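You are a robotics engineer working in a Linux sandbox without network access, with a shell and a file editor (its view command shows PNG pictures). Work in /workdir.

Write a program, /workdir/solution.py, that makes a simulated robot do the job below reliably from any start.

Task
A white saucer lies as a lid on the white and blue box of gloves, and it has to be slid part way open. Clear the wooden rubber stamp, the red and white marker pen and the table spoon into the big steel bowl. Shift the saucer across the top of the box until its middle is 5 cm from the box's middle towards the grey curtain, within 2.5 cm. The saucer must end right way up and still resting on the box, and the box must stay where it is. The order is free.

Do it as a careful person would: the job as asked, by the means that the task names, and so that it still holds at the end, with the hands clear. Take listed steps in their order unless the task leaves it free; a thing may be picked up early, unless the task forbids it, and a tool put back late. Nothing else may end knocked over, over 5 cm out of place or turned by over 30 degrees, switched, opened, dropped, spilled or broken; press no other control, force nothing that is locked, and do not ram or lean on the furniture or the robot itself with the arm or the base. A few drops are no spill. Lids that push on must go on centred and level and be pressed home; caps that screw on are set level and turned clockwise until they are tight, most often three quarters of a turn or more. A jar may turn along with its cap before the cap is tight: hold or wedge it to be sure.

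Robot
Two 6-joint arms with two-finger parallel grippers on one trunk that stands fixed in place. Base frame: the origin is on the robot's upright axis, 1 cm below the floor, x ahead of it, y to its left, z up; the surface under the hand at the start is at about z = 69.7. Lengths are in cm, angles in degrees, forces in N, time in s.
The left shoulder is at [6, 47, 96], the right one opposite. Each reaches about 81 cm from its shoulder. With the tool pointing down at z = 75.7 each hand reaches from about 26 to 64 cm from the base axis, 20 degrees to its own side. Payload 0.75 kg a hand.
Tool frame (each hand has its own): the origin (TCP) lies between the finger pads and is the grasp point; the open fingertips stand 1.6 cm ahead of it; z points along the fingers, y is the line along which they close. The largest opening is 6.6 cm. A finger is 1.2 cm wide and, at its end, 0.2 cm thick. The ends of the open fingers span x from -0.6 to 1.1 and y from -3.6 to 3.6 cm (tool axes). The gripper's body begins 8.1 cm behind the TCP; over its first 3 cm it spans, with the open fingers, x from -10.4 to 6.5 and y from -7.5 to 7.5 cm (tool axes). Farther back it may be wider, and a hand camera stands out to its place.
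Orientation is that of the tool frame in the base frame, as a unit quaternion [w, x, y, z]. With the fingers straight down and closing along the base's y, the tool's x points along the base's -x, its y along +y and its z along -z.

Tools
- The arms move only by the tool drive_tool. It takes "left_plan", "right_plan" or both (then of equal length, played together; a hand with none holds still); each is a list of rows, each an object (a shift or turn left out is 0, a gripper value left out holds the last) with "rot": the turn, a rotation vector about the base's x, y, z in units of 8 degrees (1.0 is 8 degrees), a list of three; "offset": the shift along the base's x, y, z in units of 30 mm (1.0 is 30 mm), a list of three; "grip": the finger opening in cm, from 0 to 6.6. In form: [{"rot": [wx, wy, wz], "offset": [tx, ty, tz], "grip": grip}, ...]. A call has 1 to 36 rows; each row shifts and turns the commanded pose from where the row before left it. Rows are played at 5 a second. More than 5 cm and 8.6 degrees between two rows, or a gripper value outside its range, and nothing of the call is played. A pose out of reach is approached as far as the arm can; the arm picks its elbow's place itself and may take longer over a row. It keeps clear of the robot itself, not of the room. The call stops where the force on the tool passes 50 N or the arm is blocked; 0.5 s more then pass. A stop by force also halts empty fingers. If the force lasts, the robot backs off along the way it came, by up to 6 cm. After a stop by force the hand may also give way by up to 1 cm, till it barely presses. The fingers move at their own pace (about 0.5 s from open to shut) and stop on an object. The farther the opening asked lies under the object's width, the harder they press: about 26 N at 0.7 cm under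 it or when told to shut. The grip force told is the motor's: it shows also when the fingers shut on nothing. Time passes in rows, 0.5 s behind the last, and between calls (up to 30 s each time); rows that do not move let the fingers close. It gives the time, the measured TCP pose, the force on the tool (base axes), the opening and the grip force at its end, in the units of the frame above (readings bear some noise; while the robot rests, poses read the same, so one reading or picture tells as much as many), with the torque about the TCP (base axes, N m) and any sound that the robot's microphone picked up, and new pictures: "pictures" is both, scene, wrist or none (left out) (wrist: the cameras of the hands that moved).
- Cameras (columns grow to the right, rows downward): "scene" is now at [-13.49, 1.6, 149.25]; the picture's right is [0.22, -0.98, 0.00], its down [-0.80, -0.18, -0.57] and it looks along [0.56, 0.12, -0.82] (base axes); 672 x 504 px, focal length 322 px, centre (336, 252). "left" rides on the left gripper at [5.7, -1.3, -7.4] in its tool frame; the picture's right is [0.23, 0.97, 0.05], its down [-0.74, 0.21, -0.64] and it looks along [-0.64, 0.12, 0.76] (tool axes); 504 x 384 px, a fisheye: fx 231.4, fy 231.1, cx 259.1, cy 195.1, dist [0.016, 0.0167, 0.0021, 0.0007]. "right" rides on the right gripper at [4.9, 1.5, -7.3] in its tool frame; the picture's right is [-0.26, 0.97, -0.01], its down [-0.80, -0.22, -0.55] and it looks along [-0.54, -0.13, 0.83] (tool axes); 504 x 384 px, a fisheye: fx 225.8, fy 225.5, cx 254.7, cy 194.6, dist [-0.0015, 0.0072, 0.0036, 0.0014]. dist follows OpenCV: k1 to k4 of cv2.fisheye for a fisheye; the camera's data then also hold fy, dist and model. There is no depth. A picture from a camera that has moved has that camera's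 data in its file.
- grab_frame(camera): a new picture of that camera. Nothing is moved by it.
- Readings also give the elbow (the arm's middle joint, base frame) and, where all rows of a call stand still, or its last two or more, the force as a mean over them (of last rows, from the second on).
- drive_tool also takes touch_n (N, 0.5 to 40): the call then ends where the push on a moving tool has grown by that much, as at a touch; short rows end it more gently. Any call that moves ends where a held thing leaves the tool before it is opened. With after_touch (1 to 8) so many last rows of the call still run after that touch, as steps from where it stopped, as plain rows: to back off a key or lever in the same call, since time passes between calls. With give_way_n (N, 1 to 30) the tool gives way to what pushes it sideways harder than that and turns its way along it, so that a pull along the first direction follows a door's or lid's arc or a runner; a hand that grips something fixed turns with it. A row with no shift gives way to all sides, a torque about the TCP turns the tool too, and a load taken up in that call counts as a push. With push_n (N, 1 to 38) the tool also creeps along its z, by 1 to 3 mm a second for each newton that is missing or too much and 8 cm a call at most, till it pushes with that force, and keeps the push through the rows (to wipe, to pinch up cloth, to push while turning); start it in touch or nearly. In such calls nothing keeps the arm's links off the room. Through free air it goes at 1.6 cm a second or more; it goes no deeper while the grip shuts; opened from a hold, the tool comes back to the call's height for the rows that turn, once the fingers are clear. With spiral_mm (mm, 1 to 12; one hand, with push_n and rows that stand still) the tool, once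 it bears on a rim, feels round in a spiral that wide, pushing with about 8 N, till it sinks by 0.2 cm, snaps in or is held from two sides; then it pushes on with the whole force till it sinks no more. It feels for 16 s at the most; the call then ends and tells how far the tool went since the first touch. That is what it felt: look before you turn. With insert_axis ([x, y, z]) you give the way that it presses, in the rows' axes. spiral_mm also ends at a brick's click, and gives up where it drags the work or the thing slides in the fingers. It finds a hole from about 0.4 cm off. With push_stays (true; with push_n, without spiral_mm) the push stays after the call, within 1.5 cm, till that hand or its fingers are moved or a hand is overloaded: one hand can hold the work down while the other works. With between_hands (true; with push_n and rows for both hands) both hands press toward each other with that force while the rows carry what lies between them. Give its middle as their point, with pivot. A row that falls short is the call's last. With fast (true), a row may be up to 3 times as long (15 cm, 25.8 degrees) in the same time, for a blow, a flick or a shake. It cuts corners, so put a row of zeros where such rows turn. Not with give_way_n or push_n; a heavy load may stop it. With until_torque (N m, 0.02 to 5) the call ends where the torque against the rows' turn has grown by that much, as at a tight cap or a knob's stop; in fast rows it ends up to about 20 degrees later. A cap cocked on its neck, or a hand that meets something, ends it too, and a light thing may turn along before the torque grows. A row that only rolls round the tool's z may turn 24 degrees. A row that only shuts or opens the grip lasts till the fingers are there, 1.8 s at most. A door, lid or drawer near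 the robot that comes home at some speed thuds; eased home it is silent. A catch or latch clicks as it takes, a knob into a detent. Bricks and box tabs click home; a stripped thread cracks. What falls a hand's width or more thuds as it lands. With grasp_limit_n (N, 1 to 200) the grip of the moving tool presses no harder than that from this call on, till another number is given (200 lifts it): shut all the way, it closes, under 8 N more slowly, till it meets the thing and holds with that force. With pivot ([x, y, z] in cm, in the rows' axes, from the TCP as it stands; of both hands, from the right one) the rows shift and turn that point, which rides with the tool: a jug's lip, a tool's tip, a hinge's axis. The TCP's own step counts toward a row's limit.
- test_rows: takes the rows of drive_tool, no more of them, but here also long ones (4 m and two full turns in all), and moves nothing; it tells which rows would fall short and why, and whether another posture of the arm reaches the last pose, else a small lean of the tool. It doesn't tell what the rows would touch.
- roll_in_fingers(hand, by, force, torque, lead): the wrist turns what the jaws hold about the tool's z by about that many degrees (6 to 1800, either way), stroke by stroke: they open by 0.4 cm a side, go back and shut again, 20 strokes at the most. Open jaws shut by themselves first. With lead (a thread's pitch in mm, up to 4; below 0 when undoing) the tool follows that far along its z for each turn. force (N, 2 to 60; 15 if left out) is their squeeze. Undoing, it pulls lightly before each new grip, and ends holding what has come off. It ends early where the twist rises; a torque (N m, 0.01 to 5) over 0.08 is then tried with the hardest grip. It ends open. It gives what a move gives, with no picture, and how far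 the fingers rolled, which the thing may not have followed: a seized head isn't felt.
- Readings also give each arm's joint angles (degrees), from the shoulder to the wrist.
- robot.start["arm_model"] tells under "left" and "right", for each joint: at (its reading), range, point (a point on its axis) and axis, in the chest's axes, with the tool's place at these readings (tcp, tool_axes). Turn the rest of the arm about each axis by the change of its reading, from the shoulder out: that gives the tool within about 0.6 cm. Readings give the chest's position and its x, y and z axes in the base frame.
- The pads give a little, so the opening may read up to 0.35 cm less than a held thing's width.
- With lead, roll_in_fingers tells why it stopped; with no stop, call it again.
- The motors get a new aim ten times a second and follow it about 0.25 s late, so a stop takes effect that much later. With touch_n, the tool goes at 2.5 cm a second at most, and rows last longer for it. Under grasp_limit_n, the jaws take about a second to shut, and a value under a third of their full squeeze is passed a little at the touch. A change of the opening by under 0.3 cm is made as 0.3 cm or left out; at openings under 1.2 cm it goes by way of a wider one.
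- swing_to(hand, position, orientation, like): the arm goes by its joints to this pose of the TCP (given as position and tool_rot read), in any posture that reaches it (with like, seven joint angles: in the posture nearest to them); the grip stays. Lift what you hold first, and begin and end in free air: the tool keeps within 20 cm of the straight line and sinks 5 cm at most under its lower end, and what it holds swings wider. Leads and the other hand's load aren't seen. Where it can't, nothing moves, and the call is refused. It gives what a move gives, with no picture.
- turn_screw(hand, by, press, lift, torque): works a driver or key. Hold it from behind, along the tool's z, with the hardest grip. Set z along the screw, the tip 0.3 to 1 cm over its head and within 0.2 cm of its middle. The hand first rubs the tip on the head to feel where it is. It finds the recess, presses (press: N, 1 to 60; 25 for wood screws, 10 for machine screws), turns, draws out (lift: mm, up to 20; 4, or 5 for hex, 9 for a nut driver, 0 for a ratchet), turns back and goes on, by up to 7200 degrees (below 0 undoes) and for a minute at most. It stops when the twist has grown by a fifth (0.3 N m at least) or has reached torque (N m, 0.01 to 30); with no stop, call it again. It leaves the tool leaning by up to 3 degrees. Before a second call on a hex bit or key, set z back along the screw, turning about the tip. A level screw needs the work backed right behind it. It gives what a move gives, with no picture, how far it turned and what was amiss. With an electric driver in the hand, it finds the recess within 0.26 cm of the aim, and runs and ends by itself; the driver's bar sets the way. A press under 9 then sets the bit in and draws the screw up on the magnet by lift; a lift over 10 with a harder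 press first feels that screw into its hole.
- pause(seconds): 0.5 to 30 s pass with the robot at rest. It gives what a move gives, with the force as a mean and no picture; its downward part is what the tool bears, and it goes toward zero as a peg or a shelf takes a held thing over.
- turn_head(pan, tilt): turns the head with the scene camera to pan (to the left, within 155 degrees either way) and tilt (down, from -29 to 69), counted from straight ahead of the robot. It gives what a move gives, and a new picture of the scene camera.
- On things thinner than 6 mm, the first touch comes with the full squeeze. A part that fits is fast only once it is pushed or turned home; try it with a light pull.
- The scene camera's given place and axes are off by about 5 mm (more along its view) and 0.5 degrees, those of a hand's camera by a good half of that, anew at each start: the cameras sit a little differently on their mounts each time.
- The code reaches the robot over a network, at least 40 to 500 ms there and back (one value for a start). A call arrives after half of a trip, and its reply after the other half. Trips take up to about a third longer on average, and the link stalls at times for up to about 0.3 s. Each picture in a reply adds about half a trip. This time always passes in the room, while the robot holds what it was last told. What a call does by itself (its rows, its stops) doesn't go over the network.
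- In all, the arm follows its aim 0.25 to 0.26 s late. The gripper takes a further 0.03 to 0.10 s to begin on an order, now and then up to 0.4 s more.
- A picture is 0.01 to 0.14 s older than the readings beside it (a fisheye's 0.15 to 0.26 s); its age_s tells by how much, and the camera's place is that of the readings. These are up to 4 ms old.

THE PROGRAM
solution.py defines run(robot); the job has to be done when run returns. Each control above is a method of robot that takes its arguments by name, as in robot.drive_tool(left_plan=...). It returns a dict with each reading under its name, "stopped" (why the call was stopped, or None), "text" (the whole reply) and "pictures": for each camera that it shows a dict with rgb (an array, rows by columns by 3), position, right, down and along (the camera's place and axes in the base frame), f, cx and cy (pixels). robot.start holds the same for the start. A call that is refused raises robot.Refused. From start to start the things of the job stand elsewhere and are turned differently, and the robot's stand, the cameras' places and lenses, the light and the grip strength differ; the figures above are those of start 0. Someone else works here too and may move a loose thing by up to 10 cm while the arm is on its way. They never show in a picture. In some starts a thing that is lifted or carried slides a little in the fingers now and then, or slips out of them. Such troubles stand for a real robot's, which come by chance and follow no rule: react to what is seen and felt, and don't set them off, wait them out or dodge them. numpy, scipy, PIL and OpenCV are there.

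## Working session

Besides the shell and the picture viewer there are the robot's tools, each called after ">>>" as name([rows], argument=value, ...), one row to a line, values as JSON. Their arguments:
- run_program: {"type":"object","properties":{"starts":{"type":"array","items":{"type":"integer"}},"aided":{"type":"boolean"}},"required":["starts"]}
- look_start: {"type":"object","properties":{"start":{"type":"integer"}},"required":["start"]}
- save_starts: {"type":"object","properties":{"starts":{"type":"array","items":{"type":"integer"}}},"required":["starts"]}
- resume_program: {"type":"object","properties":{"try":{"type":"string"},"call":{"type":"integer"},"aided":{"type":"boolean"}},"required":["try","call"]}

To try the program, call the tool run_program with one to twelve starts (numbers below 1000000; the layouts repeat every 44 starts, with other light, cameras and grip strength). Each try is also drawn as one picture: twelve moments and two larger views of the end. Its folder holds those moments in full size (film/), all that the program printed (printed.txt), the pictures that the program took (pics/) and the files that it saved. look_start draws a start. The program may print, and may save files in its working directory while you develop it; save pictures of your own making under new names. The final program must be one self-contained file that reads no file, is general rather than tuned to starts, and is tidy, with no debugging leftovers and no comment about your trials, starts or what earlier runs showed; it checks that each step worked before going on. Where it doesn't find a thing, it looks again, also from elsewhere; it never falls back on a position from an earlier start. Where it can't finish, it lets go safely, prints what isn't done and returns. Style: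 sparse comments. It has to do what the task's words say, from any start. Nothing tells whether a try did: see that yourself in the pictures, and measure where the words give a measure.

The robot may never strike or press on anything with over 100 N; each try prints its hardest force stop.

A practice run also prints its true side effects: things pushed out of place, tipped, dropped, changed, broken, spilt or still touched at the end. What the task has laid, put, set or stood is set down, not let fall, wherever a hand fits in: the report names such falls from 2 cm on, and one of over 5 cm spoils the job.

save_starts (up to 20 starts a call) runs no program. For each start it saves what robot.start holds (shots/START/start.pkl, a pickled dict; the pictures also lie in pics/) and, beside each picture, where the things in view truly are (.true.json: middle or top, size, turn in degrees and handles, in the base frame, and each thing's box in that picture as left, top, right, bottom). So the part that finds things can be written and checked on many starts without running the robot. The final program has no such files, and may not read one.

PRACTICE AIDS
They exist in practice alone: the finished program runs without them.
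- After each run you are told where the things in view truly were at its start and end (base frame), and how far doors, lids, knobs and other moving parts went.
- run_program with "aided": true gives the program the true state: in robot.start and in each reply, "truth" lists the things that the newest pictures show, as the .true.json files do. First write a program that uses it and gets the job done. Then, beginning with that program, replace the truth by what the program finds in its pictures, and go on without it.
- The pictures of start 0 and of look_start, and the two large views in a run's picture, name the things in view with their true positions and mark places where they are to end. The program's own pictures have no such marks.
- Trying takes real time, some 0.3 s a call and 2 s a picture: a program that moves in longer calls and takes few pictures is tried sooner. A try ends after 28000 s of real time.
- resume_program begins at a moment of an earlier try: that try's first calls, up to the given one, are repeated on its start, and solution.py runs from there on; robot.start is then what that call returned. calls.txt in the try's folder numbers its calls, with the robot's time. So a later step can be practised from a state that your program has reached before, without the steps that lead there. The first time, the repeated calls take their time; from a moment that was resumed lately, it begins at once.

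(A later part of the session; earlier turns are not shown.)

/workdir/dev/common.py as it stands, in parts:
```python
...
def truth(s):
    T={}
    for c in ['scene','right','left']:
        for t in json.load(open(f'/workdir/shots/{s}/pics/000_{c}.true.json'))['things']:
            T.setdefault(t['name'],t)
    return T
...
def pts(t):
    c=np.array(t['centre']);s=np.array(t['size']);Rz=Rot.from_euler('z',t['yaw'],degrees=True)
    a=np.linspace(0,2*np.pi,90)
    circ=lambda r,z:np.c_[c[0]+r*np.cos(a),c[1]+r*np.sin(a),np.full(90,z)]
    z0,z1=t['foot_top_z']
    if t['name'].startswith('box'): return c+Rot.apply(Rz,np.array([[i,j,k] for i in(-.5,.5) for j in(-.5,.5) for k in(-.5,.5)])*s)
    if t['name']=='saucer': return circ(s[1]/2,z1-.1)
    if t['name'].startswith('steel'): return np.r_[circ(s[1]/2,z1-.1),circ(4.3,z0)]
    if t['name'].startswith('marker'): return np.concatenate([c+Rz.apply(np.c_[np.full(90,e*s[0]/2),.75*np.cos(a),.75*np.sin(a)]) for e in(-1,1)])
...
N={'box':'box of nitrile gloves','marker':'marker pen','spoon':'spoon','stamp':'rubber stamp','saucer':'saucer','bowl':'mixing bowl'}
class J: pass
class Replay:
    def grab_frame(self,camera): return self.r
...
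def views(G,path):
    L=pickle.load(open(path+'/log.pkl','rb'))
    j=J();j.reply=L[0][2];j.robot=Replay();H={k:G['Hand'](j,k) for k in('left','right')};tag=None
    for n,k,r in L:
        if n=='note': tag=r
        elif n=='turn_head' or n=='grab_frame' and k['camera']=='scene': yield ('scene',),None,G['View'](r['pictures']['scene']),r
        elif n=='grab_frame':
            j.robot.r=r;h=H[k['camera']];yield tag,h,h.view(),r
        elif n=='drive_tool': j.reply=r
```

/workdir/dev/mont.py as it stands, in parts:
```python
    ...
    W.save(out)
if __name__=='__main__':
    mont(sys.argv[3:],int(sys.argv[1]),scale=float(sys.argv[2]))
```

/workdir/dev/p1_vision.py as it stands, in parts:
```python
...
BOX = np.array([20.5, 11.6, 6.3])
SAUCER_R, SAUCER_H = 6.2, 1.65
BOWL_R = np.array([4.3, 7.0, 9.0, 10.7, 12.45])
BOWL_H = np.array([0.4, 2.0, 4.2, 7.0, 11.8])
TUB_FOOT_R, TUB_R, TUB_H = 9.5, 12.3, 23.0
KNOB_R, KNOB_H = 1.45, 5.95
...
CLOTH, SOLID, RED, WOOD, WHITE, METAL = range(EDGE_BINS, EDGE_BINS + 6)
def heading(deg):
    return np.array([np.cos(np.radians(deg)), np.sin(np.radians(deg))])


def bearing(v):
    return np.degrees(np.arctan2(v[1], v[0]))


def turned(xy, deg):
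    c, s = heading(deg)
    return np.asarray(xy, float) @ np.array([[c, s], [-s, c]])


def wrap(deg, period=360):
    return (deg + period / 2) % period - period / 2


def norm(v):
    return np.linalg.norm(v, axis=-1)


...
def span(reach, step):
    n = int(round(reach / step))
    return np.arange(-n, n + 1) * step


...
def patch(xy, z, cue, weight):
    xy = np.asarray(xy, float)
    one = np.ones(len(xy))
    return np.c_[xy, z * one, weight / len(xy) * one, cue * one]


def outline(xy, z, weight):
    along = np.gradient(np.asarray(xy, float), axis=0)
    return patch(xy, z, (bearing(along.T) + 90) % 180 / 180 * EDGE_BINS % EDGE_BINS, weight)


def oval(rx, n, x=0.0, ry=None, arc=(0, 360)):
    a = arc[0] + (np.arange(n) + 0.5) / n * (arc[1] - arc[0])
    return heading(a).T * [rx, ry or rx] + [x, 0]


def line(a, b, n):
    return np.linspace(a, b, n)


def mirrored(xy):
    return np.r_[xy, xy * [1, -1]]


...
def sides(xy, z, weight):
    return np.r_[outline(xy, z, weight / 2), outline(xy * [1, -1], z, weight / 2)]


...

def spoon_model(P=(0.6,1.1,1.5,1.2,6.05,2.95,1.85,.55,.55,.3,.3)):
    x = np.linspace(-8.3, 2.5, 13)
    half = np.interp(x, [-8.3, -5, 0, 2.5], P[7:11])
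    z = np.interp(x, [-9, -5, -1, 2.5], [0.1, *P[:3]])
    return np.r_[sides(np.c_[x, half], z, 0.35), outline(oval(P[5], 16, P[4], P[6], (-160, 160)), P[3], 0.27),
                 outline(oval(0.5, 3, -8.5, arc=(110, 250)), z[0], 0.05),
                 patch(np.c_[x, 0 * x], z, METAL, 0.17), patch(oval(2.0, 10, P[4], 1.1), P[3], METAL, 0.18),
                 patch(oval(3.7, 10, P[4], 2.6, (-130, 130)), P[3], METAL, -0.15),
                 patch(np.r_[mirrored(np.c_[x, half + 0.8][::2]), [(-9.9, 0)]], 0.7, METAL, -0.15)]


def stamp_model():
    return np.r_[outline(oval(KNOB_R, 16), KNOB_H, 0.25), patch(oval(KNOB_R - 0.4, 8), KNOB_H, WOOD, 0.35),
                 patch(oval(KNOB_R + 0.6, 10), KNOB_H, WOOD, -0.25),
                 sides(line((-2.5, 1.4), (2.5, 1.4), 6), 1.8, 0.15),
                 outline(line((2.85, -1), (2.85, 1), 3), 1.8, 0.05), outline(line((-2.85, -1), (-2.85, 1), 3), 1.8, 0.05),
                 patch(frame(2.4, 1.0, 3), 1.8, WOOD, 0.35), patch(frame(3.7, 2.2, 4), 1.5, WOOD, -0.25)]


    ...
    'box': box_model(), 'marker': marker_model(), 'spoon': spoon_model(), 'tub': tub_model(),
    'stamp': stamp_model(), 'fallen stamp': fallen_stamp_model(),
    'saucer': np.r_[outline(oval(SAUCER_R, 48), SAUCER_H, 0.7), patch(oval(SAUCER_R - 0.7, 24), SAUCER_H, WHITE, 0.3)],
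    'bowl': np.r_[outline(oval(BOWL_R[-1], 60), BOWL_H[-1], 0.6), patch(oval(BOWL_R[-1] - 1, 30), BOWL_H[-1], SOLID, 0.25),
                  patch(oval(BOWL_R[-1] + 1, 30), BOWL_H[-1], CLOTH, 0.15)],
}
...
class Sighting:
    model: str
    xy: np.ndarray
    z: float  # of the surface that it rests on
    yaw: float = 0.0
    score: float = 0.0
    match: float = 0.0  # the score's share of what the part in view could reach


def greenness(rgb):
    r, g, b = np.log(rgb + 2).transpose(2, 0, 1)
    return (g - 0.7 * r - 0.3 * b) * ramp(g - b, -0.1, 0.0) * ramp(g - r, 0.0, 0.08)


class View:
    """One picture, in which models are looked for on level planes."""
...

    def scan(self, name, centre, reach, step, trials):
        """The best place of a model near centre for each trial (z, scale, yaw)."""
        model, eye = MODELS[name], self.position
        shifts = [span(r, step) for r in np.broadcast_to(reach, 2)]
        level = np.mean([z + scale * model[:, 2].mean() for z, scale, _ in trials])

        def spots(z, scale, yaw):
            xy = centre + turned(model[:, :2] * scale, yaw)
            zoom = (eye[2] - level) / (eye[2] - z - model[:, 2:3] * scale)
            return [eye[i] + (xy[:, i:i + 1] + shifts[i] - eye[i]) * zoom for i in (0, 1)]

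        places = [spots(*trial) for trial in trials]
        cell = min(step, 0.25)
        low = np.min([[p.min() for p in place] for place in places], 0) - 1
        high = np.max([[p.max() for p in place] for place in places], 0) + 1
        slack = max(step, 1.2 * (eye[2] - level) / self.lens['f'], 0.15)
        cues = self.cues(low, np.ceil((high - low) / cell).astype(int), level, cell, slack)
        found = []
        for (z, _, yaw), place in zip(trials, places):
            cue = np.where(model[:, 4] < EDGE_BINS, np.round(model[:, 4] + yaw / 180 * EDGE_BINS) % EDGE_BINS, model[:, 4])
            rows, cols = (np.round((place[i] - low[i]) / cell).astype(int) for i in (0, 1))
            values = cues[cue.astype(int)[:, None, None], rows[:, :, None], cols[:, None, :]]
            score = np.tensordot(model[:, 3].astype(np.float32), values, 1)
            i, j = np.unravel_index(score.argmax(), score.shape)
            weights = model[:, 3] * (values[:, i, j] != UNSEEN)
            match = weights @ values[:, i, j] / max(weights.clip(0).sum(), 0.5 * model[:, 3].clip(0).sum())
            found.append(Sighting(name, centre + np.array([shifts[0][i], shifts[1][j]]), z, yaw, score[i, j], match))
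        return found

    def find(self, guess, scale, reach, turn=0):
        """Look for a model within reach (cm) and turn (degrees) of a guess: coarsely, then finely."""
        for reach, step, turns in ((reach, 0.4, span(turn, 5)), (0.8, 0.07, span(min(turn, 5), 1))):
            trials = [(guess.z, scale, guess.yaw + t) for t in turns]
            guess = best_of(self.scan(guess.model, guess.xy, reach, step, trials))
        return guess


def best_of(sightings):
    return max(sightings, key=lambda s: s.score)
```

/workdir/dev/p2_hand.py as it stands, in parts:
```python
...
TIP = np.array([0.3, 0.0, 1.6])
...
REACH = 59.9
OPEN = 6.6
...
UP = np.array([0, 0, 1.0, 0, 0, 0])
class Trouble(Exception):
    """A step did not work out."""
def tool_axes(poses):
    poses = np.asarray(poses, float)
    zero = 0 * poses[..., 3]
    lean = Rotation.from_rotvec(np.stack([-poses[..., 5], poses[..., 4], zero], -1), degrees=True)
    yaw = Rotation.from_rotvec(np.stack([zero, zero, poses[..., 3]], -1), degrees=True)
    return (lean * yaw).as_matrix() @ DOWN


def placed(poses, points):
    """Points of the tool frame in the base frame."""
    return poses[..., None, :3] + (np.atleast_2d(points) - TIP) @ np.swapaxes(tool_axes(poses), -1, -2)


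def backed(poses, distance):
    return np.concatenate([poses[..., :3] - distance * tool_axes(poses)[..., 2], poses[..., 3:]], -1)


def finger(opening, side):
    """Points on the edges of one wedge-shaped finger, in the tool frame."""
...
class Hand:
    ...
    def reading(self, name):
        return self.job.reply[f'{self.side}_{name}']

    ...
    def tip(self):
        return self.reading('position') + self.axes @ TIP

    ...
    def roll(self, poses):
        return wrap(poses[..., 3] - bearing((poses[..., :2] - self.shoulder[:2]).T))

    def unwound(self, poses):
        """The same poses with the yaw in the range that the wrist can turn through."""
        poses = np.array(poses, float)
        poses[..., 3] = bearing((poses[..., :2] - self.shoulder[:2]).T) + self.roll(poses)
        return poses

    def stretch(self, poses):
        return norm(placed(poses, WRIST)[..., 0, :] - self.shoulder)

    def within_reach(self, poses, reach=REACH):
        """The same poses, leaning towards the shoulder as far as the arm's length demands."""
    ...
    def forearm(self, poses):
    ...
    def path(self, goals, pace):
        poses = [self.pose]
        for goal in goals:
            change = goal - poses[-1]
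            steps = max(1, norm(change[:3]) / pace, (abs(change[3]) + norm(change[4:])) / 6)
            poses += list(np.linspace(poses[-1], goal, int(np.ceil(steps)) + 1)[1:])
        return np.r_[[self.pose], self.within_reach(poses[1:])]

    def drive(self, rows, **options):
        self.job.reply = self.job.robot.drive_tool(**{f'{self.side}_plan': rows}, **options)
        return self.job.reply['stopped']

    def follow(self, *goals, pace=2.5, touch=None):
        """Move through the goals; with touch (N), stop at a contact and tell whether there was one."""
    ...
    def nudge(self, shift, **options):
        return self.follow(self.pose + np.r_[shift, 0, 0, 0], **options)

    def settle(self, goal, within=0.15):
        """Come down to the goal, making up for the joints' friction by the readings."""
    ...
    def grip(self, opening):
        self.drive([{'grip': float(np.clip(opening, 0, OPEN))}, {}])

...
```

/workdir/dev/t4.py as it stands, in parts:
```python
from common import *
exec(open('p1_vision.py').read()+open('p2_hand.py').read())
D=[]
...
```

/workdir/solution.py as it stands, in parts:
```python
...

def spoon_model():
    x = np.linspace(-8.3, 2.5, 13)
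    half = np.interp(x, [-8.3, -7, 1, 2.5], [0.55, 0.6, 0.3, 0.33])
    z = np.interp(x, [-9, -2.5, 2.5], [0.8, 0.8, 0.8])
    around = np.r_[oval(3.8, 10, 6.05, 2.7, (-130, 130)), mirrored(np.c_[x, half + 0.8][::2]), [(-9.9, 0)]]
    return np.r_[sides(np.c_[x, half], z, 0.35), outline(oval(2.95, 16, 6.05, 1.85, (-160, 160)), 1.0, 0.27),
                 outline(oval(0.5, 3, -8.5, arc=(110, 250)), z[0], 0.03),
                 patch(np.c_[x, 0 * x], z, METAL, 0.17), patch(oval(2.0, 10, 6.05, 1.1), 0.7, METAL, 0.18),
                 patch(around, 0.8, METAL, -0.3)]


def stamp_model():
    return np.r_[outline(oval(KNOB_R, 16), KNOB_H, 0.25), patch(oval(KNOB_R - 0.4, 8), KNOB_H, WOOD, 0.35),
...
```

```bash
cd /workdir/dev; python3 - <<'E'
s=open('p1_vision.py').read()
a=s.index('def spoon_model');b=s.index('def stamp_model')
s=s[:a]+'''def spoon_model():
    x = np.linspace(-8.3, 2.5, 13)
    half = np.interp(x, [-8.3, -5, 0], [0.55, 0.43, 0.27])
    z = np.interp(x, [-9, -5, -1, 2.5], [0.1, 0.45, 1.1, 1.6])
    return np.r_[sides(np.c_[x, half], z, 0.35), outline(oval(2.87, 16, 6.05, 1.8, (-160, 160)), 1.05, 0.27),
                 outline(oval(0.5, 3, -8.5, arc=(110, 250)), z[0], 0.05),
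                 patch(np.c_[x, 0 * x], z, METAL, 0.17), patch(oval(2.0, 10, 6.05, 1.1), 1.05, METAL, 0.18),
                 patch(oval(3.7, 10, 6.05, 2.6, (-130, 130)), 1.05, METAL, -0.15),
                 patch(np.r_[mirrored(np.c_[x, half + 0.8][::2]), [(-9.9, 0)]], 0.7, METAL, -0.15)]


'''+s[b:]
s=s.replace("def scan(self, name, centre, reach, step, trials):","def scan(self, name, centre, reach, step, trials, allowed=None):")
s=s.replace("""        found = []
        for (z, _, yaw)""","""        grid = centre + np.stack(np.meshgrid(*shifts, indexing='ij'), -1)
        barred = 10.0 * ~allowed(grid) if allowed else 0
        found = []
        for (z, _, yaw)""")
s=s.replace("values, 1)\n","values, 1) - barred\n")
s=s.replace("Sighting(name, centre + np.array([shifts[0][i], shifts[1][j]]), z, yaw, score[i, j], match)","Sighting(name, grid[i, j], z, yaw, score[i, j], match if score[i, j] > -5 else 0)")
s=s.replace("def find(self, guess, scale, reach, turn=0):","def find(self, guess, scale, reach, turn=0, allowed=None):")
s=s.replace("guess.xy, reach, step, trials))","guess.xy, reach, step, trials, allowed))")
s=s.replace("""def greenness""","""    def points(self, local):
        return np.c_[self.xy + turned(local[:, :2], self.yaw), self.z + local[:, 2]]


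def greenness""").replace("could reach\n\n\n    def points","could reach\n\n    def points")
open('p1_vision.py','w').write(s)
E
cat > p3_job.py <<'E'


# ---------------------------------------------------------------- the job

@dataclass
class Handling:
    width: float  # where it is held
    opening: float  # added to the width on the way in
    along: tuple  # least, best and greatest place for the fingers along its axis
    height: float  # of the fingertips over the surface that it rests on
    balls: np.ndarray  # its body as rows of (x, y, z, radius)


def balls(xs, z, radius, y=0.0):
    return np.stack(np.broadcast_arrays(np.asarray(xs, float), y, z, radius), -1)


HANDLING = {
    'marker': Handling(1.7, 1.2, (-4.5, 0, 4.5), 0, balls(np.linspace(-5.8, 5.8, 9), 0.85, 0.85)),
    'spoon': Handling(0.7, 1.5, (-5, -2.5, -1), 0,
                      np.r_[balls([-8.7, -6, -3, 0, 3, 8.6], [0.3, 0.4, 0.8, 1.2, 1.4, 0.9], 0.3),
                            balls([6], 0.9, 0.9), balls([6, 6], 1.0, 0.3, [-1.5, 1.5])]),
    'stamp': Handling(2.9, 3.0, (0, 0, 0), KNOB_H - 1.7,
                      np.r_[balls([0, 0], [KNOB_H, 3.4], [KNOB_R, 0.9]),
                            balls([-2.1, 0, 2.1], 0.9, 0.9, 0.6), balls([-2.1, 0, 2.1], 0.9, 0.9, -0.6)]),
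    'fallen stamp': Handling(1.6, 3.2, (0, 0, 0), 0,
                             np.r_[balls([2.25, -0.3], 1.45, [KNOB_R, 0.9]), balls([-2.5] * 3, 1.4, 1.4, [-1.6, 0, 1.6])]),
}
FORMS = {'stamp': ('stamp', 'fallen stamp'), 'marker': ('marker',), 'spoon': ('spoon',)}

# The gripper behind its fingers: rail, hand camera, bracket and wrist.
BODY = np.array([(x, y, z) for x in (-2.2, 2.2) for y in (-7.5, -4, 4, 7.5) for z in (-8.5, -11)]
                + [(6.5, y, z) for y in (-2, 2) for z in (-6.6, -9)]
                + [(x, y, z) for x in (-7, -11) for y in (-2.5, 2.5) for z in (-9.5, -14)]
                + [(x, y, z) for x, y in oval(3.2, 6) for z in (-14, -18, -22)])
TRUNK_FRONT, TRUNK_TOP = 18.5, 82.5
PARK = {'left': np.array([27, 42, 108, 0, 0, 0.0]), 'right': np.array([27, -42, 108, 0, 0, 0.0])}
WORK_CENTRE, WORK_REACH = np.array([45.0, 0.0]), (26, 36)
SLIDE = 5.0
SURE = 0.55


def optimum(cost, low, high):
    """Minimise a cost that takes many candidates at once, by ever narrower sampling."""
    random = np.random.default_rng(0)
    low, high = np.array(low, float), np.array(high, float)
    trials = random.uniform(low, high, (2500, len(low)))
    for spread in (0.1, 0.06, 0.04, 0.02, 0.01):
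        kept = trials[np.argsort(cost(trials))[:40]]
        moved = np.repeat(kept, 15, 0) + spread * (high - low) * random.normal(size=(600, len(low)))
        trials = np.r_[kept, np.clip(moved, low, high)]
    costs = cost(trials)
    return trials[costs.argmin()], costs.min()


def lack(value, wanted):
    return np.maximum(wanted - value, 0) ** 2


def corner_distance(*outside):
    outside = np.stack(np.broadcast_arrays(*outside), -1)
    return norm(outside.clip(0)) + outside.max(-1).clip(None, 0)


def posed(xy, z, yaw, lean_along, lean_across):
    """Poses whose lean is given along and across their own heading."""
    along, across = heading(yaw), heading(yaw + 90)
    return np.stack(np.broadcast_arrays(*xy.T, z, yaw, *(lean_along * along + lean_across * across)), -1)


class Job:
    def __init__(self, robot):
        self.robot, self.reply = robot, robot.start
        self.left, self.right = Hand(self, 'left'), Hand(self, 'right')
        self.table, self.scale = None, 1.0
        self.scene_shift = np.zeros(3)
        self.seen = {}
        self.load = None
        self.felt_top = {}

    # ------------------------------------------------------------ where things are

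    @property
    def box_top(self):
        return self.table + BOX[2] * self.scale

    def scene(self):
        return View(self.robot.grab_frame(camera='scene')['pictures']['scene'], self.scene_shift)

    def on_box(self, xy, margin=0.0):
        box = self.seen['box']
        return (np.abs(turned(xy - box.xy, -box.yaw)) < BOX[:2] * self.scale / 2 + margin).all(-1)

    def near(self, name, xy, radius):
        return norm(xy - self.seen[name].xy) < radius * self.scale

    def in_bowl(self, thing):
        return self.near('bowl', thing.xy, 7.5) and thing.z > self.table

    def update(self, view, name, reach, turn=0):
        found = view.find(self.seen[name], self.scale, reach, turn)
        if found.match >= SURE:
            self.seen[name] = found
        note('update', found)
        return found.match >= SURE

    def apparent_scale(self, view, thing, scale):
        scales = scale * (1 + span(0.1, 0.004))
        found = view.scan(thing.model, thing.xy, 2.0, 0.1, [(thing.z, s, 0) for s in scales])
        scores = np.array([f.score for f in found])
        return np.average(scales, weights=lack(scores.max() - scores, 0.06)), best_of(found)

    def first_look(self):
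        """Find the saucer, and the scale that things have per cm below the head camera."""
        z = self.right.shoulder[2] - 20
        for pan, tilt in ((0, 55), (-12, 48), (12, 60)):
            self.reply = self.robot.turn_head(pan=pan, tilt=tilt)
            view = View(self.reply['pictures']['scene'])
            scales = np.arange(0.8, 1.3, 0.025)
            bowls = view.scan('bowl', WORK_CENTRE, WORK_REACH, 0.4, [(z - BOX[2] * s, s, 0) for s in scales])
            scale, bowl = self.apparent_scale(view, best_of(bowls), scales[np.argmax([b.score for b in bowls])])
            box = view.find(Sighting('box', WORK_CENTRE, bowl.z), scale, WORK_REACH, 30)
            saucer = view.find(Sighting('saucer', box.xy, z), scale, 8)
            note('first', scale, bowl, box, saucer)
            if min(bowl.match, saucer.match, box.match + 0.1) >= SURE:
                return view, saucer, scale / (view.position[2] - z)
        raise Trouble('the bowl, the box and the saucer are not all in view')

    def survey(self):
        """Measure the workplace: the saucer's size in the hand's camera tells how far off it is."""
        for hand in (self.left, self.right):
            hand.follow(hand.pose + UP * max(0, PARK[hand.side][2] - hand.pose[2]), PARK[hand.side])
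        scene, first, scale_per_cm = self.first_look()
        eye, hand = scene.position, self.right
        saucer = first
        for height, reach, depths in ((22, 11, span(11, 0.4)), (13, 3, span(2, 0.07))):
            hand.follow(posed(saucer.xy + [4, 0], hand.pose[2], 0, 0, 0), posed(saucer.xy + [4, 0], saucer.z + height, 0, 0, 0))
            trials = [(z, scale_per_cm * (eye[2] - z), 0) for z in saucer.z + depths]
            found = hand.view().scan('saucer', saucer.xy, reach, reach / 40, trials)
            saucer = best_of(found)
            note('range', saucer)
            if saucer.match < SURE:
                raise Trouble("the hand's camera does not show the saucer")
            saucer.z = np.average([f.z for f in found], weights=[lack(saucer.score - f.score, 0.06) for f in found])
        self.scale = scale_per_cm * (eye[2] - saucer.z)
        self.table = saucer.z - BOX[2] * self.scale
        from_head = eye[:2] + (first.xy - eye[:2]) * (eye[2] - saucer.z) / (eye[2] - first.z)
        self.scene_shift[:2] = 0.7 * (saucer.xy - from_head)
        scene.position = eye + self.scene_shift
        self.seen = {'saucer': scene.find(saucer, self.scale, 3),
                     'box': scene.find(Sighting('box', saucer.xy, self.table), self.scale, 8, 30),
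                     'bowl': scene.find(Sighting('bowl', WORK_CENTRE, self.table), self.scale, WORK_REACH),
                     'tub': scene.find(Sighting('tub', saucer.xy + [8, -24], self.table), self.scale, (20, 12))}
        note('survey', self.scale, self.table, self.scene_shift, *self.seen.values())

    def search(self, view, name, centre, reach):
        """The best sighting of a loose thing on any surface that could bear it."""
        def on_saucer(xy):
            return self.near('saucer', xy, 4)

        def on_table(xy):
            return ~(self.on_box(xy) | self.near('bowl', xy, 6) | self.near('tub', xy, TUB_FOOT_R))

        surfaces = [(self.table, on_table), (self.box_top, lambda xy: self.on_box(xy, 1) & ~on_saucer(xy)),
                    (self.box_top + (0.6 if name == 'stamp' else 1.3) * self.scale, on_saucer)]
        if name != 'spoon':
            surfaces.append((self.table + (0.4 if name == 'stamp' else 2.2), lambda xy: self.near('bowl', xy, 6)))
        grid = centre + np.stack(np.meshgrid(*(span(r, 0.5) for r in np.broadcast_to(reach, 2))), -1)
        found = []
        for z, allowed in surfaces:
            area = grid[allowed(grid)]
            for form in FORMS[name] if len(area) else ():
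                guess = Sighting(form, (area.min(0) + area.max(0)) / 2, z)
                found.append(view.find(guess, self.scale, np.ptp(area, axis=0) / 2, 90 if form == 'stamp' else 180, allowed))
        note('search', *found)
        found = [f for f in found if f.match >= SURE]
        return best_of(found) if found else None

    def look_around(self):
        self.park()
        view = self.scene()
        self.update(view, 'bowl', 14)
        self.update(view, 'box', 12, 20)
        self.update(view, 'saucer', 12)
        return view

    def locate(self, name):
        """Look for a thing with the head camera, then with the hands' cameras all over the table."""
        self.seen.pop(name, None)
        found = self.search(self.look_around(), name, WORK_CENTRE, WORK_REACH)
        spots = [(self.right, (x, y)) for x, y in ((28, -22), (28, -4), (45, -6), (60, -8))]
        spots += [(self.left, (x, y)) for x, y in ((28, 14), (58, 12))]
        for hand, spot in spots:
            if found:
                break
            self.travel(hand, hand.unwound(posed(np.add(spot, (8, 0)), self.table + 24, 0, 0, 0)))
            found = self.search(hand.view(), name, np.array(spot), 16)
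        if not found:
            raise Trouble('it is nowhere to be seen')
        self.seen[name] = found
        return found

    # ------------------------------------------------------------ keeping clear

    def distance(self, points, skip=()):
        """From points to the nearest obstacle other than the table."""
        xy, s = points[..., :2], self.scale
        z = points[..., 2] - self.table
        far = [corner_distance(points[..., 0] - TRUNK_FRONT, points[..., 2] - TRUNK_TOP)]
        for name, thing in self.seen.items():
            if name in skip:
                continue
            r = norm(xy - thing.xy)
            if name == 'box':
                side = np.abs(turned(xy - thing.xy, -thing.yaw)) - BOX[:2] * s / 2
                far.append(corner_distance(side[..., 0], side[..., 1], z - BOX[2] * s))
            elif name == 'saucer':
                far.append(corner_distance(r - SAUCER_R * s, np.abs(z - (BOX[2] + SAUCER_H - 0.5) * s) - 0.5))
            elif name == 'tub':
                far.append(corner_distance(r - np.interp(z / s, [0, TUB_H], [TUB_FOOT_R, TUB_R]) * s, z - (TUB_H + 1) * s))
            elif name == 'bowl':
                wall = 0.8 * (r - np.interp(z / s, BOWL_H, BOWL_R) * s)
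                far.append(corner_distance(-wall if 'inside' in skip else wall, z - BOWL_H[-1] * s))
            else:
                body = HANDLING[thing.model].balls * s
                far += [norm(points - centre) - radius for centre, radius in zip(thing.points(body), body[:, 3])]
        return np.min(far, 0)

    def crowding(self, hand, poses):
        """A cost for how near the gripper's body and the forearm come to anything, and for overstretching."""
        body = placed(poses, BODY)
        far = np.minimum(self.distance(body, ('bowl',)), body[..., 2] - self.table)
        outside = self.distance(body, self.seen.keys() - {'bowl'})
        inside = self.distance(body, self.seen.keys() - {'bowl'} | {'inside'})
        far = np.minimum(far, np.where(self.near('bowl', poses[..., None, :2], 9), np.maximum(inside, outside), outside))
        far = np.minimum(far.min(-1), self.distance(hand.forearm(poses)).min(-1) - 3)
        return (lack(far, 2.5) + 4 * lack(far, 1.0) + 3 * lack(REACH - hand.stretch(poses), 1.3)
                + 0.05 * lack(-np.abs(hand.roll(poses)), -135))

    def finger_room(self, poses, opening, skip=()):
        return self.distance(placed(poses, np.r_[finger(opening, 1), finger(opening, -1)]), skip).min(-1)

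    def load_room(self, poses, skip=()):
        return (self.distance(placed(poses, self.load[:, :3]), skip) - self.load[:, 3]).min(-1)

    def travel(self, hand, goal):
        """Go up, across and down to a pose, no higher than the obstacles demand."""
        other = self.left if hand is self.right else self.right
        if norm(other.pose - PARK[other.side]) > 8 and hand.held_width is None and goal is not PARK[hand.side]:
            self.travel(other, PARK[other.side])
        routes = []
        for z in max(hand.pose[2], goal[2]) + np.arange(0, 24, 2.0):
            start, end = hand.pose + UP * (z - hand.pose[2]), goal + UP * (z - goal[2])
            for via in (None, (30, -10), (30, 5), (40, -3)):
                middle = [] if via is None else [np.r_[via, (start[2:] + end[2:]) / 2]]
                routes.append([start, *middle, end, goal])

        def cost(route):
            poses = hand.path(route, 2.0)
            room = self.finger_room(poses, hand.opening)
            if hand.held_width:
                room = np.minimum(room, self.load_room(poses))
            return (self.crowding(hand, poses) - 3 * lack(REACH - hand.stretch(poses), 1.3) + lack(room, 3) + 0.15).sum()

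        hand.follow(*min(routes, key=cost))

    def park(self):
        for hand in (self.left, self.right):
            if norm(hand.pose - PARK[hand.side]) > 8:
                self.travel(hand, PARK[hand.side])

    def lower(self, hand, way, distance, beyond):
        """Move along a way until something is felt about where it is expected; give how far short that was."""
        end = hand.tip + way * distance
        for force in (5, 7, 9):
            before = (end - hand.tip) @ way
            touched = hand.nudge(way * (before + beyond), pace=0.25, touch=force)
            short = (end - hand.tip) @ way
            note('lower', touched, short, hand.reading('contact_force'))
            if not touched or (force > 5 and before - short < 0.12):
                break
        return short

    # ------------------------------------------------------------ picking up

    def grasp_pose(self, thing, choice):
        along, turn, lean_along, lean_across = np.moveaxis(choice, -1, 0)
        how = HANDLING[thing.model]
        turn = turn if thing.model == 'stamp' else 180 * np.round(turn / 180)
        xy = thing.xy + np.multiply.outer(along * self.scale, heading(thing.yaw))
        lower_corner = ((how.width * self.scale + how.opening) / 2 * np.abs(heading(lean_across)[1])
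                        + 0.6 * np.abs(heading(lean_along)[1]))
        z = thing.z + (how.height * self.scale or lower_corner)
        if thing.model == 'stamp':
            return backed(posed(xy, thing.z + KNOB_H * self.scale, thing.yaw + turn, lean_along, lean_across), -1.7)
        return posed(xy, z, thing.yaw + turn, lean_along, lean_across)

    def grasp_cost(self, hand, name, thing, choices):
        how = HANDLING[thing.model]
        poses = self.grasp_pose(thing, choices)
        below = [n for n, top in (('box', self.table + 3), ('saucer', self.box_top + 0.2)) if thing.z > top]
        room = self.finger_room(poses, how.width * self.scale + how.opening, (name, *below))
        across = 12 if thing.model == 'stamp' else 7
        return (self.crowding(hand, poses) + 0.5 * self.crowding(hand, hand.within_reach(backed(poses, 5), REACH - 1.3))
                + 6 * lack(room, 0.6) + 0.08 * (choices[:, 0] - how.along[1]) ** 2
                + (choices[:, 2] / 14) ** 2 + (choices[:, 3] / across) ** 2
                + 0.5 * (thing.model == 'spoon') * (np.abs(choices[:, 1]) > 90))

    def plan_grasp(self, name):
        """Choose a hand and a grasp; the left hand is preferred, as it reaches into the bowl."""
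        thing = self.seen[name]
        least, _, greatest = HANDLING[thing.model].along
        plans = []
        for hand, detour in ((self.left, 0), (self.right, 2.5)):
            choice, cost = optimum(lambda c: self.grasp_cost(hand, name, thing, c), (least, -180, -35, -30), (greatest, 180, 35, 30))
            plans.append((cost + detour + 30 * (hand is self.right and name == self.handed), hand, choice))
            note('plan', hand.side, choice, cost)
        return min(plans, key=lambda plan: plan[0])[1:]

    def aim(self, hand, name, choice):
        """Bring the open fingers over a thing by the hand's camera; None if the thing has been moved."""
        thing = self.seen[name]
        grasp = hand.unwound(self.grasp_pose(thing, choice))
        self.travel(hand, backed(grasp, 13))
        view = hand.view()
        found = view.find(thing, self.scale, 3.5, 20)
        note('far', found)
        if found.match < SURE + 0.1:
            found = self.search(view, name, thing.xy, 13)
            if not found:
                raise Trouble('it is no longer there')
            if found.model != thing.model or norm(found.xy - thing.xy) > 3.5 or abs(wrap(found.yaw - thing.yaw)) > 20:
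                self.seen[name] = found
                return None
            found.yaw = thing.yaw + wrap(found.yaw - thing.yaw)
        hover = 4.5 if thing.model == 'stamp' else 3.0 + 3.3 * abs(heading(choice[3])[1]) + (thing.model == 'fallen stamp')
        for attempt in range(4):
            hand.settle(backed(hand.unwound(self.grasp_pose(found, choice)), hover))
            last, found = found, hand.view().find(found, self.scale, 2.4, 10)
            note('near', found, hand.tip)
            if found.match < SURE:
                raise Trouble('it is no longer there')
            off = np.abs(turned(found.xy - last.xy, -grasp[3]))
            if off[0] < 1.0 and off[1] < 0.6 and abs(found.yaw - last.yaw) < 6:
                break
        return found, hover

    def pick(self, name):
        for _ in range(3):
            hand, choice = self.plan_grasp(name)
            aimed = self.aim(hand, name, choice)
            if aimed:
                break
        else:
            raise Trouble('it does not stay in one place')
        thing, hover = aimed
        how = HANDLING[thing.model]
        width = how.width * self.scale
        grasp = hand.unwound(self.grasp_pose(thing, choice))
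        way = tool_axes(grasp)[:, 2]
        hand.grip(width + how.opening)
        hand.settle(backed(grasp, hover - 0.4), 0.25)
        hand.settle(backed(grasp, 1.7))
        if how.height:
            hand.settle(grasp, 0.25)
        else:
            short = self.lower(hand, way, (grasp[:3] - hand.tip) @ way, 1.2)
            note('down', short, hand.tip - grasp[:3], grasp)
            if short > 1.3:
                raise Trouble('the fingers met something on the way down')
        hand.grip(0)
        note('grip', hand.opening, hand.reading('finger_force'), hand.tip - grasp[:3])
        if hand.opening < 0.2 * width:
            raise Trouble('the fingers closed on nothing')
        hand.held_width = hand.opening
        body = how.balls * self.scale
        self.load = np.c_[(thing.points(body) - grasp[:3]) @ tool_axes(grasp) + TIP, body[:, 3]]
        del self.seen[name]
        hand.follow(hand.pose + 5 * UP, pace=1.0)
        note('lifted', hand.opening)
        hand.view()
        return hand, choice[2:]

    # ------------------------------------------------------------ putting down

    def resting(self, poses, floor):
        """The poses at the height at which the load meets a floor, given as a function of xy."""
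        points = placed(poses, self.load[:, :3])
        rise = floor(points[..., :2]) + self.load[:, 3] - points[..., 2]
        return poses + UP * rise.max(-1)[..., None]

    def let_go(self, hand):
        hand.held_width = None
        hand.drive([{'grip': float(min(OPEN, hand.opening + gap))} for gap in (0.4, 0.8, 1.2, 1.6, 1.6)])
        hand.follow(backed(hand.pose, 6), pace=1.0)

    def put_on_table(self, hand, lean):
        """Set the load down on free table where both hands reach."""
        def pose(c):
            return self.resting(posed(c[..., :2], 0, c[..., 2], *lean), lambda xy: self.table)

        def cost(c):
            poses = pose(c)
            retakes = []
            for turn in (0, 180):
                retake = self.left.within_reach(poses * [1, 1, 1, 1, 0, 0] + [0, 0, 0, turn, 0, 0], REACH - 2)
                retakes.append(self.crowding(self.left, retake) + (norm(retake[:, 4:]) / 8) ** 2)
            edge = placed(poses, self.load[:, :3])[..., 0].min(-1) - TRUNK_FRONT
            room = np.minimum(self.load_room(poses), self.finger_room(poses, OPEN))
            return (self.crowding(hand, poses) + np.min(retakes, 0) + lack(room, 2.5) + 0.03 * lack(room, 7)
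                    + lack(edge, 3.5) + 0.03 * lack(edge, 10) + 1e-4 * (hand.roll(poses) - hand.roll(hand.pose)) ** 2 / 9)

        spot, total = optimum(cost, (22, -18, -180), (46, 16, 180))
        goal = hand.unwound(pose(spot))
        note('relay', goal, total)
        self.travel(hand, goal + 5 * UP)
        hand.settle(goal + 2.5 * UP, 0.5)
        self.lower(hand, -UP[:3], hand.tip[2] - goal[2], 1.5)
        self.let_go(hand)
        hand.grip(OPEN)

    def put_in_bowl(self, hand, name, lean):
        def pose(c):
            bowl = self.seen['bowl']
            poses = posed(bowl.xy + c[..., :2], 0, *np.moveaxis(c[..., 2:], -1, 0))
            return self.resting(poses, lambda xy: self.table + self.scale * np.interp(
                (norm(xy - bowl.xy) + 0.3) / self.scale, BOWL_R, BOWL_H))

        def cost(c):
            poses = pose(c)
            height = placed(poses, self.load[:, :3])[..., 2].mean(-1) - self.table
            tilt = norm(c[:, 3:] - lean) / (3 if name == 'stamp' else 15)
            room = np.minimum(self.load_room(poses, ('bowl',)), self.finger_room(poses, hand.opening + 1.6, ('bowl',)))
            return (self.crowding(hand, poses) + 1.5 * height + tilt ** 2 + 3 * lack(room, 1.0)
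                    + 0.3 * (name == 'stamp') * norm(c[:, :2]) ** 2 + 1e-5 * (hand.roll(poses) - hand.roll(hand.pose)) ** 2)

        rim = self.table + BOWL_H[-1] * self.scale
        hang = (self.load[:, 2] + self.load[:, 3]).max() - TIP[2]
        for _ in range(3):
            choice, total = optimum(cost, (-8, -8, -180, -30, -30), (8, 8, 180, 30, 30))
            goal = hand.unwound(pose(choice))
            note('bowl plan', choice, total, goal)
            self.travel(hand, np.r_[self.seen['bowl'].xy + 3 * heading(goal[3]), rim + max(10, hang + 3), goal[3:]])
            bowl = hand.view().find(self.seen['bowl'], self.scale, 14)
            note('bowl far', bowl)
            if bowl.match < SURE - 0.1:
                bowl = self.scene().find(self.seen['bowl'], self.scale, 14)
                if bowl.match < SURE - 0.1:
                    raise Trouble('the bowl is not in view')
            if norm(bowl.xy - self.seen['bowl'].xy) < 4:
                break
            self.move_bowl(bowl)
        shift = bowl.xy - self.seen['bowl'].xy
        hand.settle(np.r_[goal[:2] + shift, max(rim, goal[2] + 4), goal[3:]], 0.5)
        close = hand.view().find(bowl, self.scale, 3)
        note('bowl near', close)
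        if close.match >= SURE - 0.1:
            shift = close.xy - self.seen['bowl'].xy
        goal[:2] += shift
        hand.settle(goal + 3.5 * UP, 0.3)
        self.lower(hand, -UP[:3], hand.tip[2] - goal[2], 1.0 if name == 'stamp' else 0)
        hand.view()
        self.let_go(hand)
        hand.follow(hand.pose + UP * max(0, rim + 4 - hand.pose[2]))
        hand.grip(OPEN)
        hand.view()

    def move_bowl(self, bowl):
        for name in FORMS:
            if name in self.seen and self.in_bowl(self.seen[name]):
                self.seen[name] = replace(self.seen[name], xy=self.seen[name].xy + bowl.xy - self.seen['bowl'].xy)
        self.seen['bowl'] = bowl

    def recover(self):
        """After a mishap: set down what is held, and get the hands up and open."""
        for hand in (self.left, self.right):
            try:
                if norm(hand.pose - PARK[hand.side]) > 8:
                    hand.follow(hand.pose + UP * max(2, self.table + 18 * self.scale - hand.pose[2]), pace=1.5)
                if hand.held_width:
                    self.put_on_table(hand, (0, 0))
                elif hand.opening < OPEN - 0.2:
                    hand.grip(OPEN)
            except (Trouble, self.robot.Refused) as trouble:
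                print(f'{hand.side} hand, while backing off: {trouble}')

    def clear(self, name):
        self.handed = None
        for _ in range(7):
            try:
                if self.in_bowl(self.locate(name)):
                    return True
                hand, lean = self.pick(name)
                self.handed = name if hand is self.right else None
                if hand is self.right:
                    self.put_on_table(hand, lean)
                else:
                    self.put_in_bowl(hand, name, lean)
                    if name == 'spoon':
                        return True
            except (Trouble, self.robot.Refused) as trouble:
                print(f'{name}: {trouble}')
                self.handed = None
                self.recover()
        return False

    # ------------------------------------------------------------ the saucer

    def saucer_way(self):
        """From the saucer to its place: along the box, away from the robot, towards the curtain."""
        view = self.look_around()
        box = self.seen['box']
        return box.xy + SLIDE * heading(wrap(box.yaw, 180)) - self.seen['saucer'].xy

    def push_saucer(self, way):
        """Push the rim with both open fingers, which keeps the saucer on its line."""
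        saucer, opening, height = self.seen['saucer'], 5.0, 0.7
        ahead = way / norm(way)
        contact = np.sqrt((SAUCER_R * self.scale) ** 2 - (opening / 2 + 0.1) ** 2) + 0.85

        def pose(c, centre, gone):
            turn, lean_along, lean_across = np.moveaxis(c, -1, 0)
            poses = posed(centre + ahead * (gone - contact), self.box_top + SAUCER_H * self.scale,
                          bearing(ahead) + 180 * np.round(turn / 180), lean_along, lean_across)
            return backed(poses, height - SAUCER_H * self.scale)

        def cost(hand, c):
            start, end = pose(c, saucer.xy, -1.2), pose(c, saucer.xy, norm(way))
            back = -start[:, 4:] @ ahead
            return self.crowding(hand, start) + self.crowding(hand, end) + ((back - 8) / 12) ** 2 + (c[:, 2] / 4) ** 2

        plans = [(hand, *optimum(lambda c: cost(hand, c), (-180, -35, -15), (180, 35, 15))) for hand in (self.right, self.left)]
        hand, choice, total = min(plans, key=lambda plan: plan[2])
        note('push plan', hand.side, choice, total, way)
        self.travel(hand, hand.unwound(pose(choice, saucer.xy, -1.2)) + 9 * UP)
        hand.settle(hand.unwound(pose(choice, saucer.xy, -1.2)) + 4 * UP, 0.4)
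        close = hand.view().find(saucer, self.scale, 3)
        note('saucer near', close)
        if close.match < SURE - 0.1:
            raise Trouble('the saucer is no longer there')
        start = hand.unwound(pose(choice, close.xy, -1.2))
        hand.grip(opening)
        hand.settle(start + 1.5 * UP, 0.3)
        if self.on_box(pose(choice, saucer.xy, -1.2)[:2], -1.0):
            self.felt_top[hand] = self.lower(hand, -UP[:3], hand.tip[2] - self.box_top, 1.2)
            hand.nudge(3.5 * UP[:3])
            if abs(self.felt_top[hand]) > 1.2:
                del self.felt_top[hand]
                raise Trouble("the box's top was not felt where it should be")
        rise = self.felt_top.get(hand, 0) * UP
        hand.settle(start + rise + 0.5 * UP, 0.3)
        hand.settle(start + rise, 0.2)
        for gone in np.linspace(-1.2, norm(way), int(np.ceil(norm(way) + 1.2) / 0.8) + 1)[1:]:
            step = (pose(choice, close.xy, gone) + rise)[:3] - hand.tip
            hand.nudge(step * [1, 1, 0.6], pace=0.4)
            note('push', gone, (pose(choice, close.xy, gone) + rise)[:3] - hand.tip, hand.reading('contact_force'))
        hand.nudge(np.r_[-1.5 * ahead, 1.5], pace=0.7)
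        hand.nudge(7 * UP[:3])
        hand.grip(OPEN)

    def slide_saucer(self):
        for attempt in range(5):
            try:
                way = self.saucer_way()
                note('way', way)
                if norm(way) < 1.0 + 0.25 * attempt:
                    return True
                self.push_saucer(way)
            except (Trouble, self.robot.Refused) as trouble:
                print(f'saucer: {trouble}')
                self.recover()
        return False


def run(robot):
    job = Job(robot)
    job.survey()
    left = [name for name in FORMS if not job.clear(name)]
    done = job.slide_saucer()
    job.park()
    print('not cleared:', left, 'saucer', done)
E
cat > logger.py <<'E'


import pickle
_LOG=[]
def _fmt(a):
    if isinstance(a,Sighting): return f'<{a.model} {a.xy[0]:.1f},{a.xy[1]:.1f} z{a.z:.1f} y{a.yaw:.0f} s{a.score:.2f} m{a.match:.2f}>'
    if isinstance(a,(float,np.floating)): return f'{a:.2f}'
    return str(a)
def note(*a):
    _LOG.append(('note',{},tuple(_fmt(x) for x in a)))
    n=sum(1 for l in _LOG if l[0] not in('note','start'))
    open('notes.txt','a').write(f'{n} '+' '.join(_fmt(x) for x in a)+'\n')
_print=print
def print(*a): note('PRINT',*a); _print(*a)
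class Logged:
    def __init__(self, robot):
        self._r=robot; self.start=robot.start; self.Refused=robot.Refused; _LOG.append(('start',{},robot.start))
    def __getattr__(self,n):
        f=getattr(self._r,n)
        def g(**k):
            r=f(**k); _LOG.append((n,k,r))
            for l in r['text'].split('\n'):
                if 'sound' in l or 'heard' in l: note('SOUND',l)
            if r['stopped'] and 'as much as was asked' not in r['stopped']: note('STOP',r['stopped'])
            return r
        return g
_run=run
def run(robot):
    np.set_printoptions(precision=2,suppress=True,linewidth=200)
    L=Logged(robot)
    try: _run(L)
    finally: pickle.dump(_LOG,open('log.pkl','wb'))
E
python3 - <<'E'
s=open('p1_vision.py').read()
s=s.replace("""    'bowl': np.r_[outline(oval(BOWL_R[-1], 60), BOWL_H[-1], 0.6), patch(oval(BOWL_R[-1] - 1, 30), BOWL_H[-1], SOLID, 0.25),
                  patch(oval(BOWL_R[-1] + 1, 30), BOWL_H[-1], CLOTH, 0.15)],""","""    'bowl': np.r_[outline(oval(BOWL_R[-1], 60), BOWL_H[-1], 0.6), patch(oval(BOWL_R[-1] - 1, 30), BOWL_H[-1], SOLID, 0.25),
                  patch(oval(BOWL_R[-1] + 1, 30), BOWL_H[-1], CLOTH, 0.15), outline(oval(BOWL_R[0], 20), BOWL_H[0], 0.1)],""")
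open('p1_vision.py','w').write(s)
E
cat > build.sh <<'E'
cd /workdir/dev; cat p1_vision.py p2_hand.py p3_job.py logger.py > ../solution.py; python3 -m py_compile ../solution.py
E
sh build.sh
cat > t5.py <<'E'
from common import *
import time
exec(open('p1_vision.py').read()+open('p2_hand.py').read()+open('p3_job.py').read())
np.set_printoptions(precision=1,suppress=True,linewidth=200)
def note(*a):
    if a[0]=='plan': print(a[1][0],a[2],round(a[3],1),end=' ')
def mk(s):
    T=truth(s);R=J();R.start=start(s);j=Job(R);b=T[N['box']];j.scale=b['size'][0]/20.5;j.table=b['foot_top_z'][0];j.handed=None
    for n in N:
        t=T[N[n]];j.seen[n]=Sighting(n,np.array(t.get('centre',t.get('top')))[:2],j.table if n in('box','bowl') else j.box_top+.6*(n=='stamp'),t['yaw'])
    j.seen['tub']=View(R.start['pictures']['scene']).find(Sighting('tub', j.seen['box'].xy + [8, -24], j.table), j.scale, (20, 12))
    return j
if __name__=='__main__':
  for s in range(20):
    j=mk(s);t=j.seen['tub'];print(s,t.xy,round(t.match,2),end=' ')
    for n in FORMS:
        h,c=j.plan_grasp(n);print('|',end='');del j.seen[n]
    print()
E
time python3 t5.py | sed 's/  */ /g; s/l \[[^]]*\] [0-9][0-9][0-9]*\.[0-9]/l-/g'
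```

```text
0 [ 54.1 -31. ] 0.82 l [ 0. -60.4 -21. 0.3] 2.3 r [ 0. 69.7 0. 0. ] 0.0 |l [ 4.5 155.4 -14.6 -9.6] 8.1 r [ 4.1 -101.6 -2.3 1.4] 1.6 |l [-3.2 6. -0.7 -0.3] 0.0 r [ -3.3 160.6 0.3 0.2] 0.6 |
1 [ 52.7 -27.8] 0.76 l [ 0. -177.2 0.2 -0.1] 0.0 r [ 0. -173.9 4.7 4.5] 0.3 |l [ 3.8 18.9 4.3 0.3] 1.3 r [ -3.9 -41.9 -14.2 3.8] 2.6 |l [ -3.4 -21.8 1.9 -0.4] 0.1 r [ -3.3 157.5 -2.5 1. ] 0.6 |
2 [ 58.3 -38.7] 0.83 l- r [ 0. -24.3 -0. -0. ] 0.0 |l- r [-4.2 0.7 -1.8 5.5] 2.4 |l [ -1. -129.3 -30.1 -9.6] 7.6 r [ -3.1 -73.9 -0.2 0.1] 0.0 |
3 [ 54.6 -35.5] 0.83 l- r [ 0. 85.6 0. 0. ] 0.0 |l- r [-0.8 4.1 -7.8 8.5] 6.2 |l [ -2.3 35.5 -28.5 -6.2] 6.5 r [ -2.5 -75.1 -0.2 -0. ] 0.0 |
4 [ 55.8 -33.4] 0.77 l [ 0. -49.3 -35. -3.2] 6.5 r [ 0. 180. 9.3 7.6] 0.9 |l- r [ -4.2 40.6 -12.1 14.8] 7.5 |l [-4.3 24.9 -2.5 -1.5] 0.6 r [ -1.9 -13. 0.3 0.1] 0.1 |
5 [ 53.3 -34.1] 0.85 l [ 0. 72.3 11.2 9.1] 1.2 r [ 0. 20. -0. 0.] 0.0 |l [ 4.5 170. -11. -6. ] 4.6 r [ -4. -61.7 -2.3 -1.1] 1.4 |l [ -2.6 -26.2 0.1 0.1] 0.0 r [ -2.6 -169.6 -0. -0.1] 0.5 |
6 [ 59.8 -36.4] 0.83 l- r [ 0. 59.5 -0. -0. ] 0.0 |l- r [ -0.8 -44.7 -4.6 7.5] 5.3 |l [ -3.2 52.1 -27.5 -7.7] 5.7 r [-2. 35.9 0.1 0. ] 0.1 |
7 [ 53. -41.9] 0.82 l [ 0. -53.3 -31.5 0.4] 5.2 r [ 0. -68.3 -0.1 0. ] 0.0 |l- r [ -3.8 -39.4 -1.5 -0.8] 1.3 |l [-3.3 23. -6.1 -1.2] 0.3 r [ -3.2 -173.8 0.3 0.4] 0.6 |
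8 [ 57.9 -35.2] 0.8 l [ 0. 164.5 10.1 -6.1] 0.8 r [ 0. -64. -0. -0.] 0.0 |l [ 4.5 -169.4 -7.6 -5.5] 4.0 r [ -3.9 -87.7 -1.6 -0.9] 1.3 |l [-2.5 4.1 -0. 0. ] 0.0 r [ -2.5 -165.7 -0.1 0. ] 0.5 |
9 [ 61.4 -36.5] 0.83 l [ 0. -66. -27.6 -0.6] 3.9 r [ 0. -62.3 -0. -0. ] 0.0 |l [ 3.3 -142.3 -25.1 -5.7] 5.5 r [ -3.8 -65.8 -1.8 -0.8] 1.3 |l [-3.2 71.5 -4.4 -0.4] 0.1 r [ -3.2 121.8 0.4 0.2] 0.6 |
10 [ 54.2 -34.7] 0.79 l [ 0. -53.7 -22.4 -0. ] 2.6 r [ 0. 27.3 -0. 0. ] 0.0 |l [ 4.5 27.4 14.9 13. ] 7.8 r [ -3.8 -33.8 -8.7 1.9] 1.6 |l [ -2.5 -11.5 0.1 -0. ] 0.0 r [ -2.5 -44.4 0.3 -0. ] 0.0 |
11 [ 53.8 -37.4] 0.76 l [ 0. -51.7 -30.1 -0.8] 4.7 r [ 0. 62.3 0. -0. ] 0.0 |l- r [-4. 9.6 -5.6 0.5] 1.5 |l [ -3.7 -44.7 -0.6 -1.2] 0.2 r [-2.4 39.7 0.9 -0.1] 0.0 |
12 [ 53.5 -36.9] 0.85 l- r [ 0. 28. 0. -0.] 0.0 |l- r [ 4.5 -131.5 -2.5 0.5] 1.7 |l [ -1. -103.6 -30.5 -8.4] 7.9 r [-3.9 54.7 -0.6 0.4] 0.2 |
13 [ 52.8 -42.2] 0.84 l- r [ 0. 77.3 0.1 -0. ] 0.0 |l- r [ 4.1 112.9 -2.1 1.2] 1.5 |l [ -1. 150.8 -35. -6.4] 8.0 r [ -2.5 -19. -0. 0. ] 0.0 |
14 [ 52.9 -25.6] 0.79 l [ 0. 24.8 -0. 0. ] 0.0 r [ 0. -43.5 -0. -0. ] 0.0 |l [ 4.2 -130. -1.7 1.2] 1.5 r [ -4. -52. -6.7 0.8] 1.6 |l [ -3.8 -78. -0.5 -0.3] 0.1 r [ -3.8 -159.6 0.7 0.4] 0.6 |
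15 [ 57. -37.2] 0.77 l- r [ 0. 177.6 8.3 6.6] 0.7 |l- r [ -4.3 29.5 -14.2 15.1] 7.5 |l [ -5. 157.1 12.6 2.3] 3.8 r [-3.5 95.1 -1.1 0.8] 0.6 |
16 [ 59.5 -34.3] 0.84 l [ 0. -70.2 -35. -13.8] 7.8 r [ 0. 176.2 1.3 0.8] 0.0 |l- r [-4.5 -7.1 -8.3 7.5] 3.7 |l [ -4.8 -24.9 -6. -3.2] 1.0 r [ -2.4 -101.9 0.1 0. ] 0.5 |
17 [ 56.2 -31.3] 0.82 l [ 0. 159.2 13.8 -10.1] 1.7 r [ 0. -15.9 0. 0. ] 0.0 |l [ 4.5 -148.1 -11.7 -7.1] 4.2 r [-4. 28. -2. -1.] 1.4 |l [ -2.5 -58.6 -0. -0. ] 0.0 r [ -2.5 131. -0. -0.1] 0.5 |
18 [ 58.7 -20.6] 0.83 l [0. 3.4 0. 0. ] 0.0 r [ 0. 39.4 0.1 0. ] 0.0 |l [ 3. -122.5 -5.1 3.2] 1.5 r [ -4.4 -35.5 -5.8 3.2] 2.1 |l [ -2.5 -19. -0. 0. ] 0.0 r [ -2.5 131. -0. -0.1] 0.5 |
19 [ 51.3 -28.9] 0.85 l [ 0. -49.1 -28. -0. ] 4.1 r [ 0. 39.4 -0. 0. ] 0.0 |l- r [-1.1 28.2 -8.5 8.1] 5.7 |l [ -3.3 -27.2 -5.2 -1.2] 0.2 r [ -3.4 -180. 0.5 0.7] 0.6 |
real	2m2.564s
user	1m58.630s
sys	0m4.455s
```

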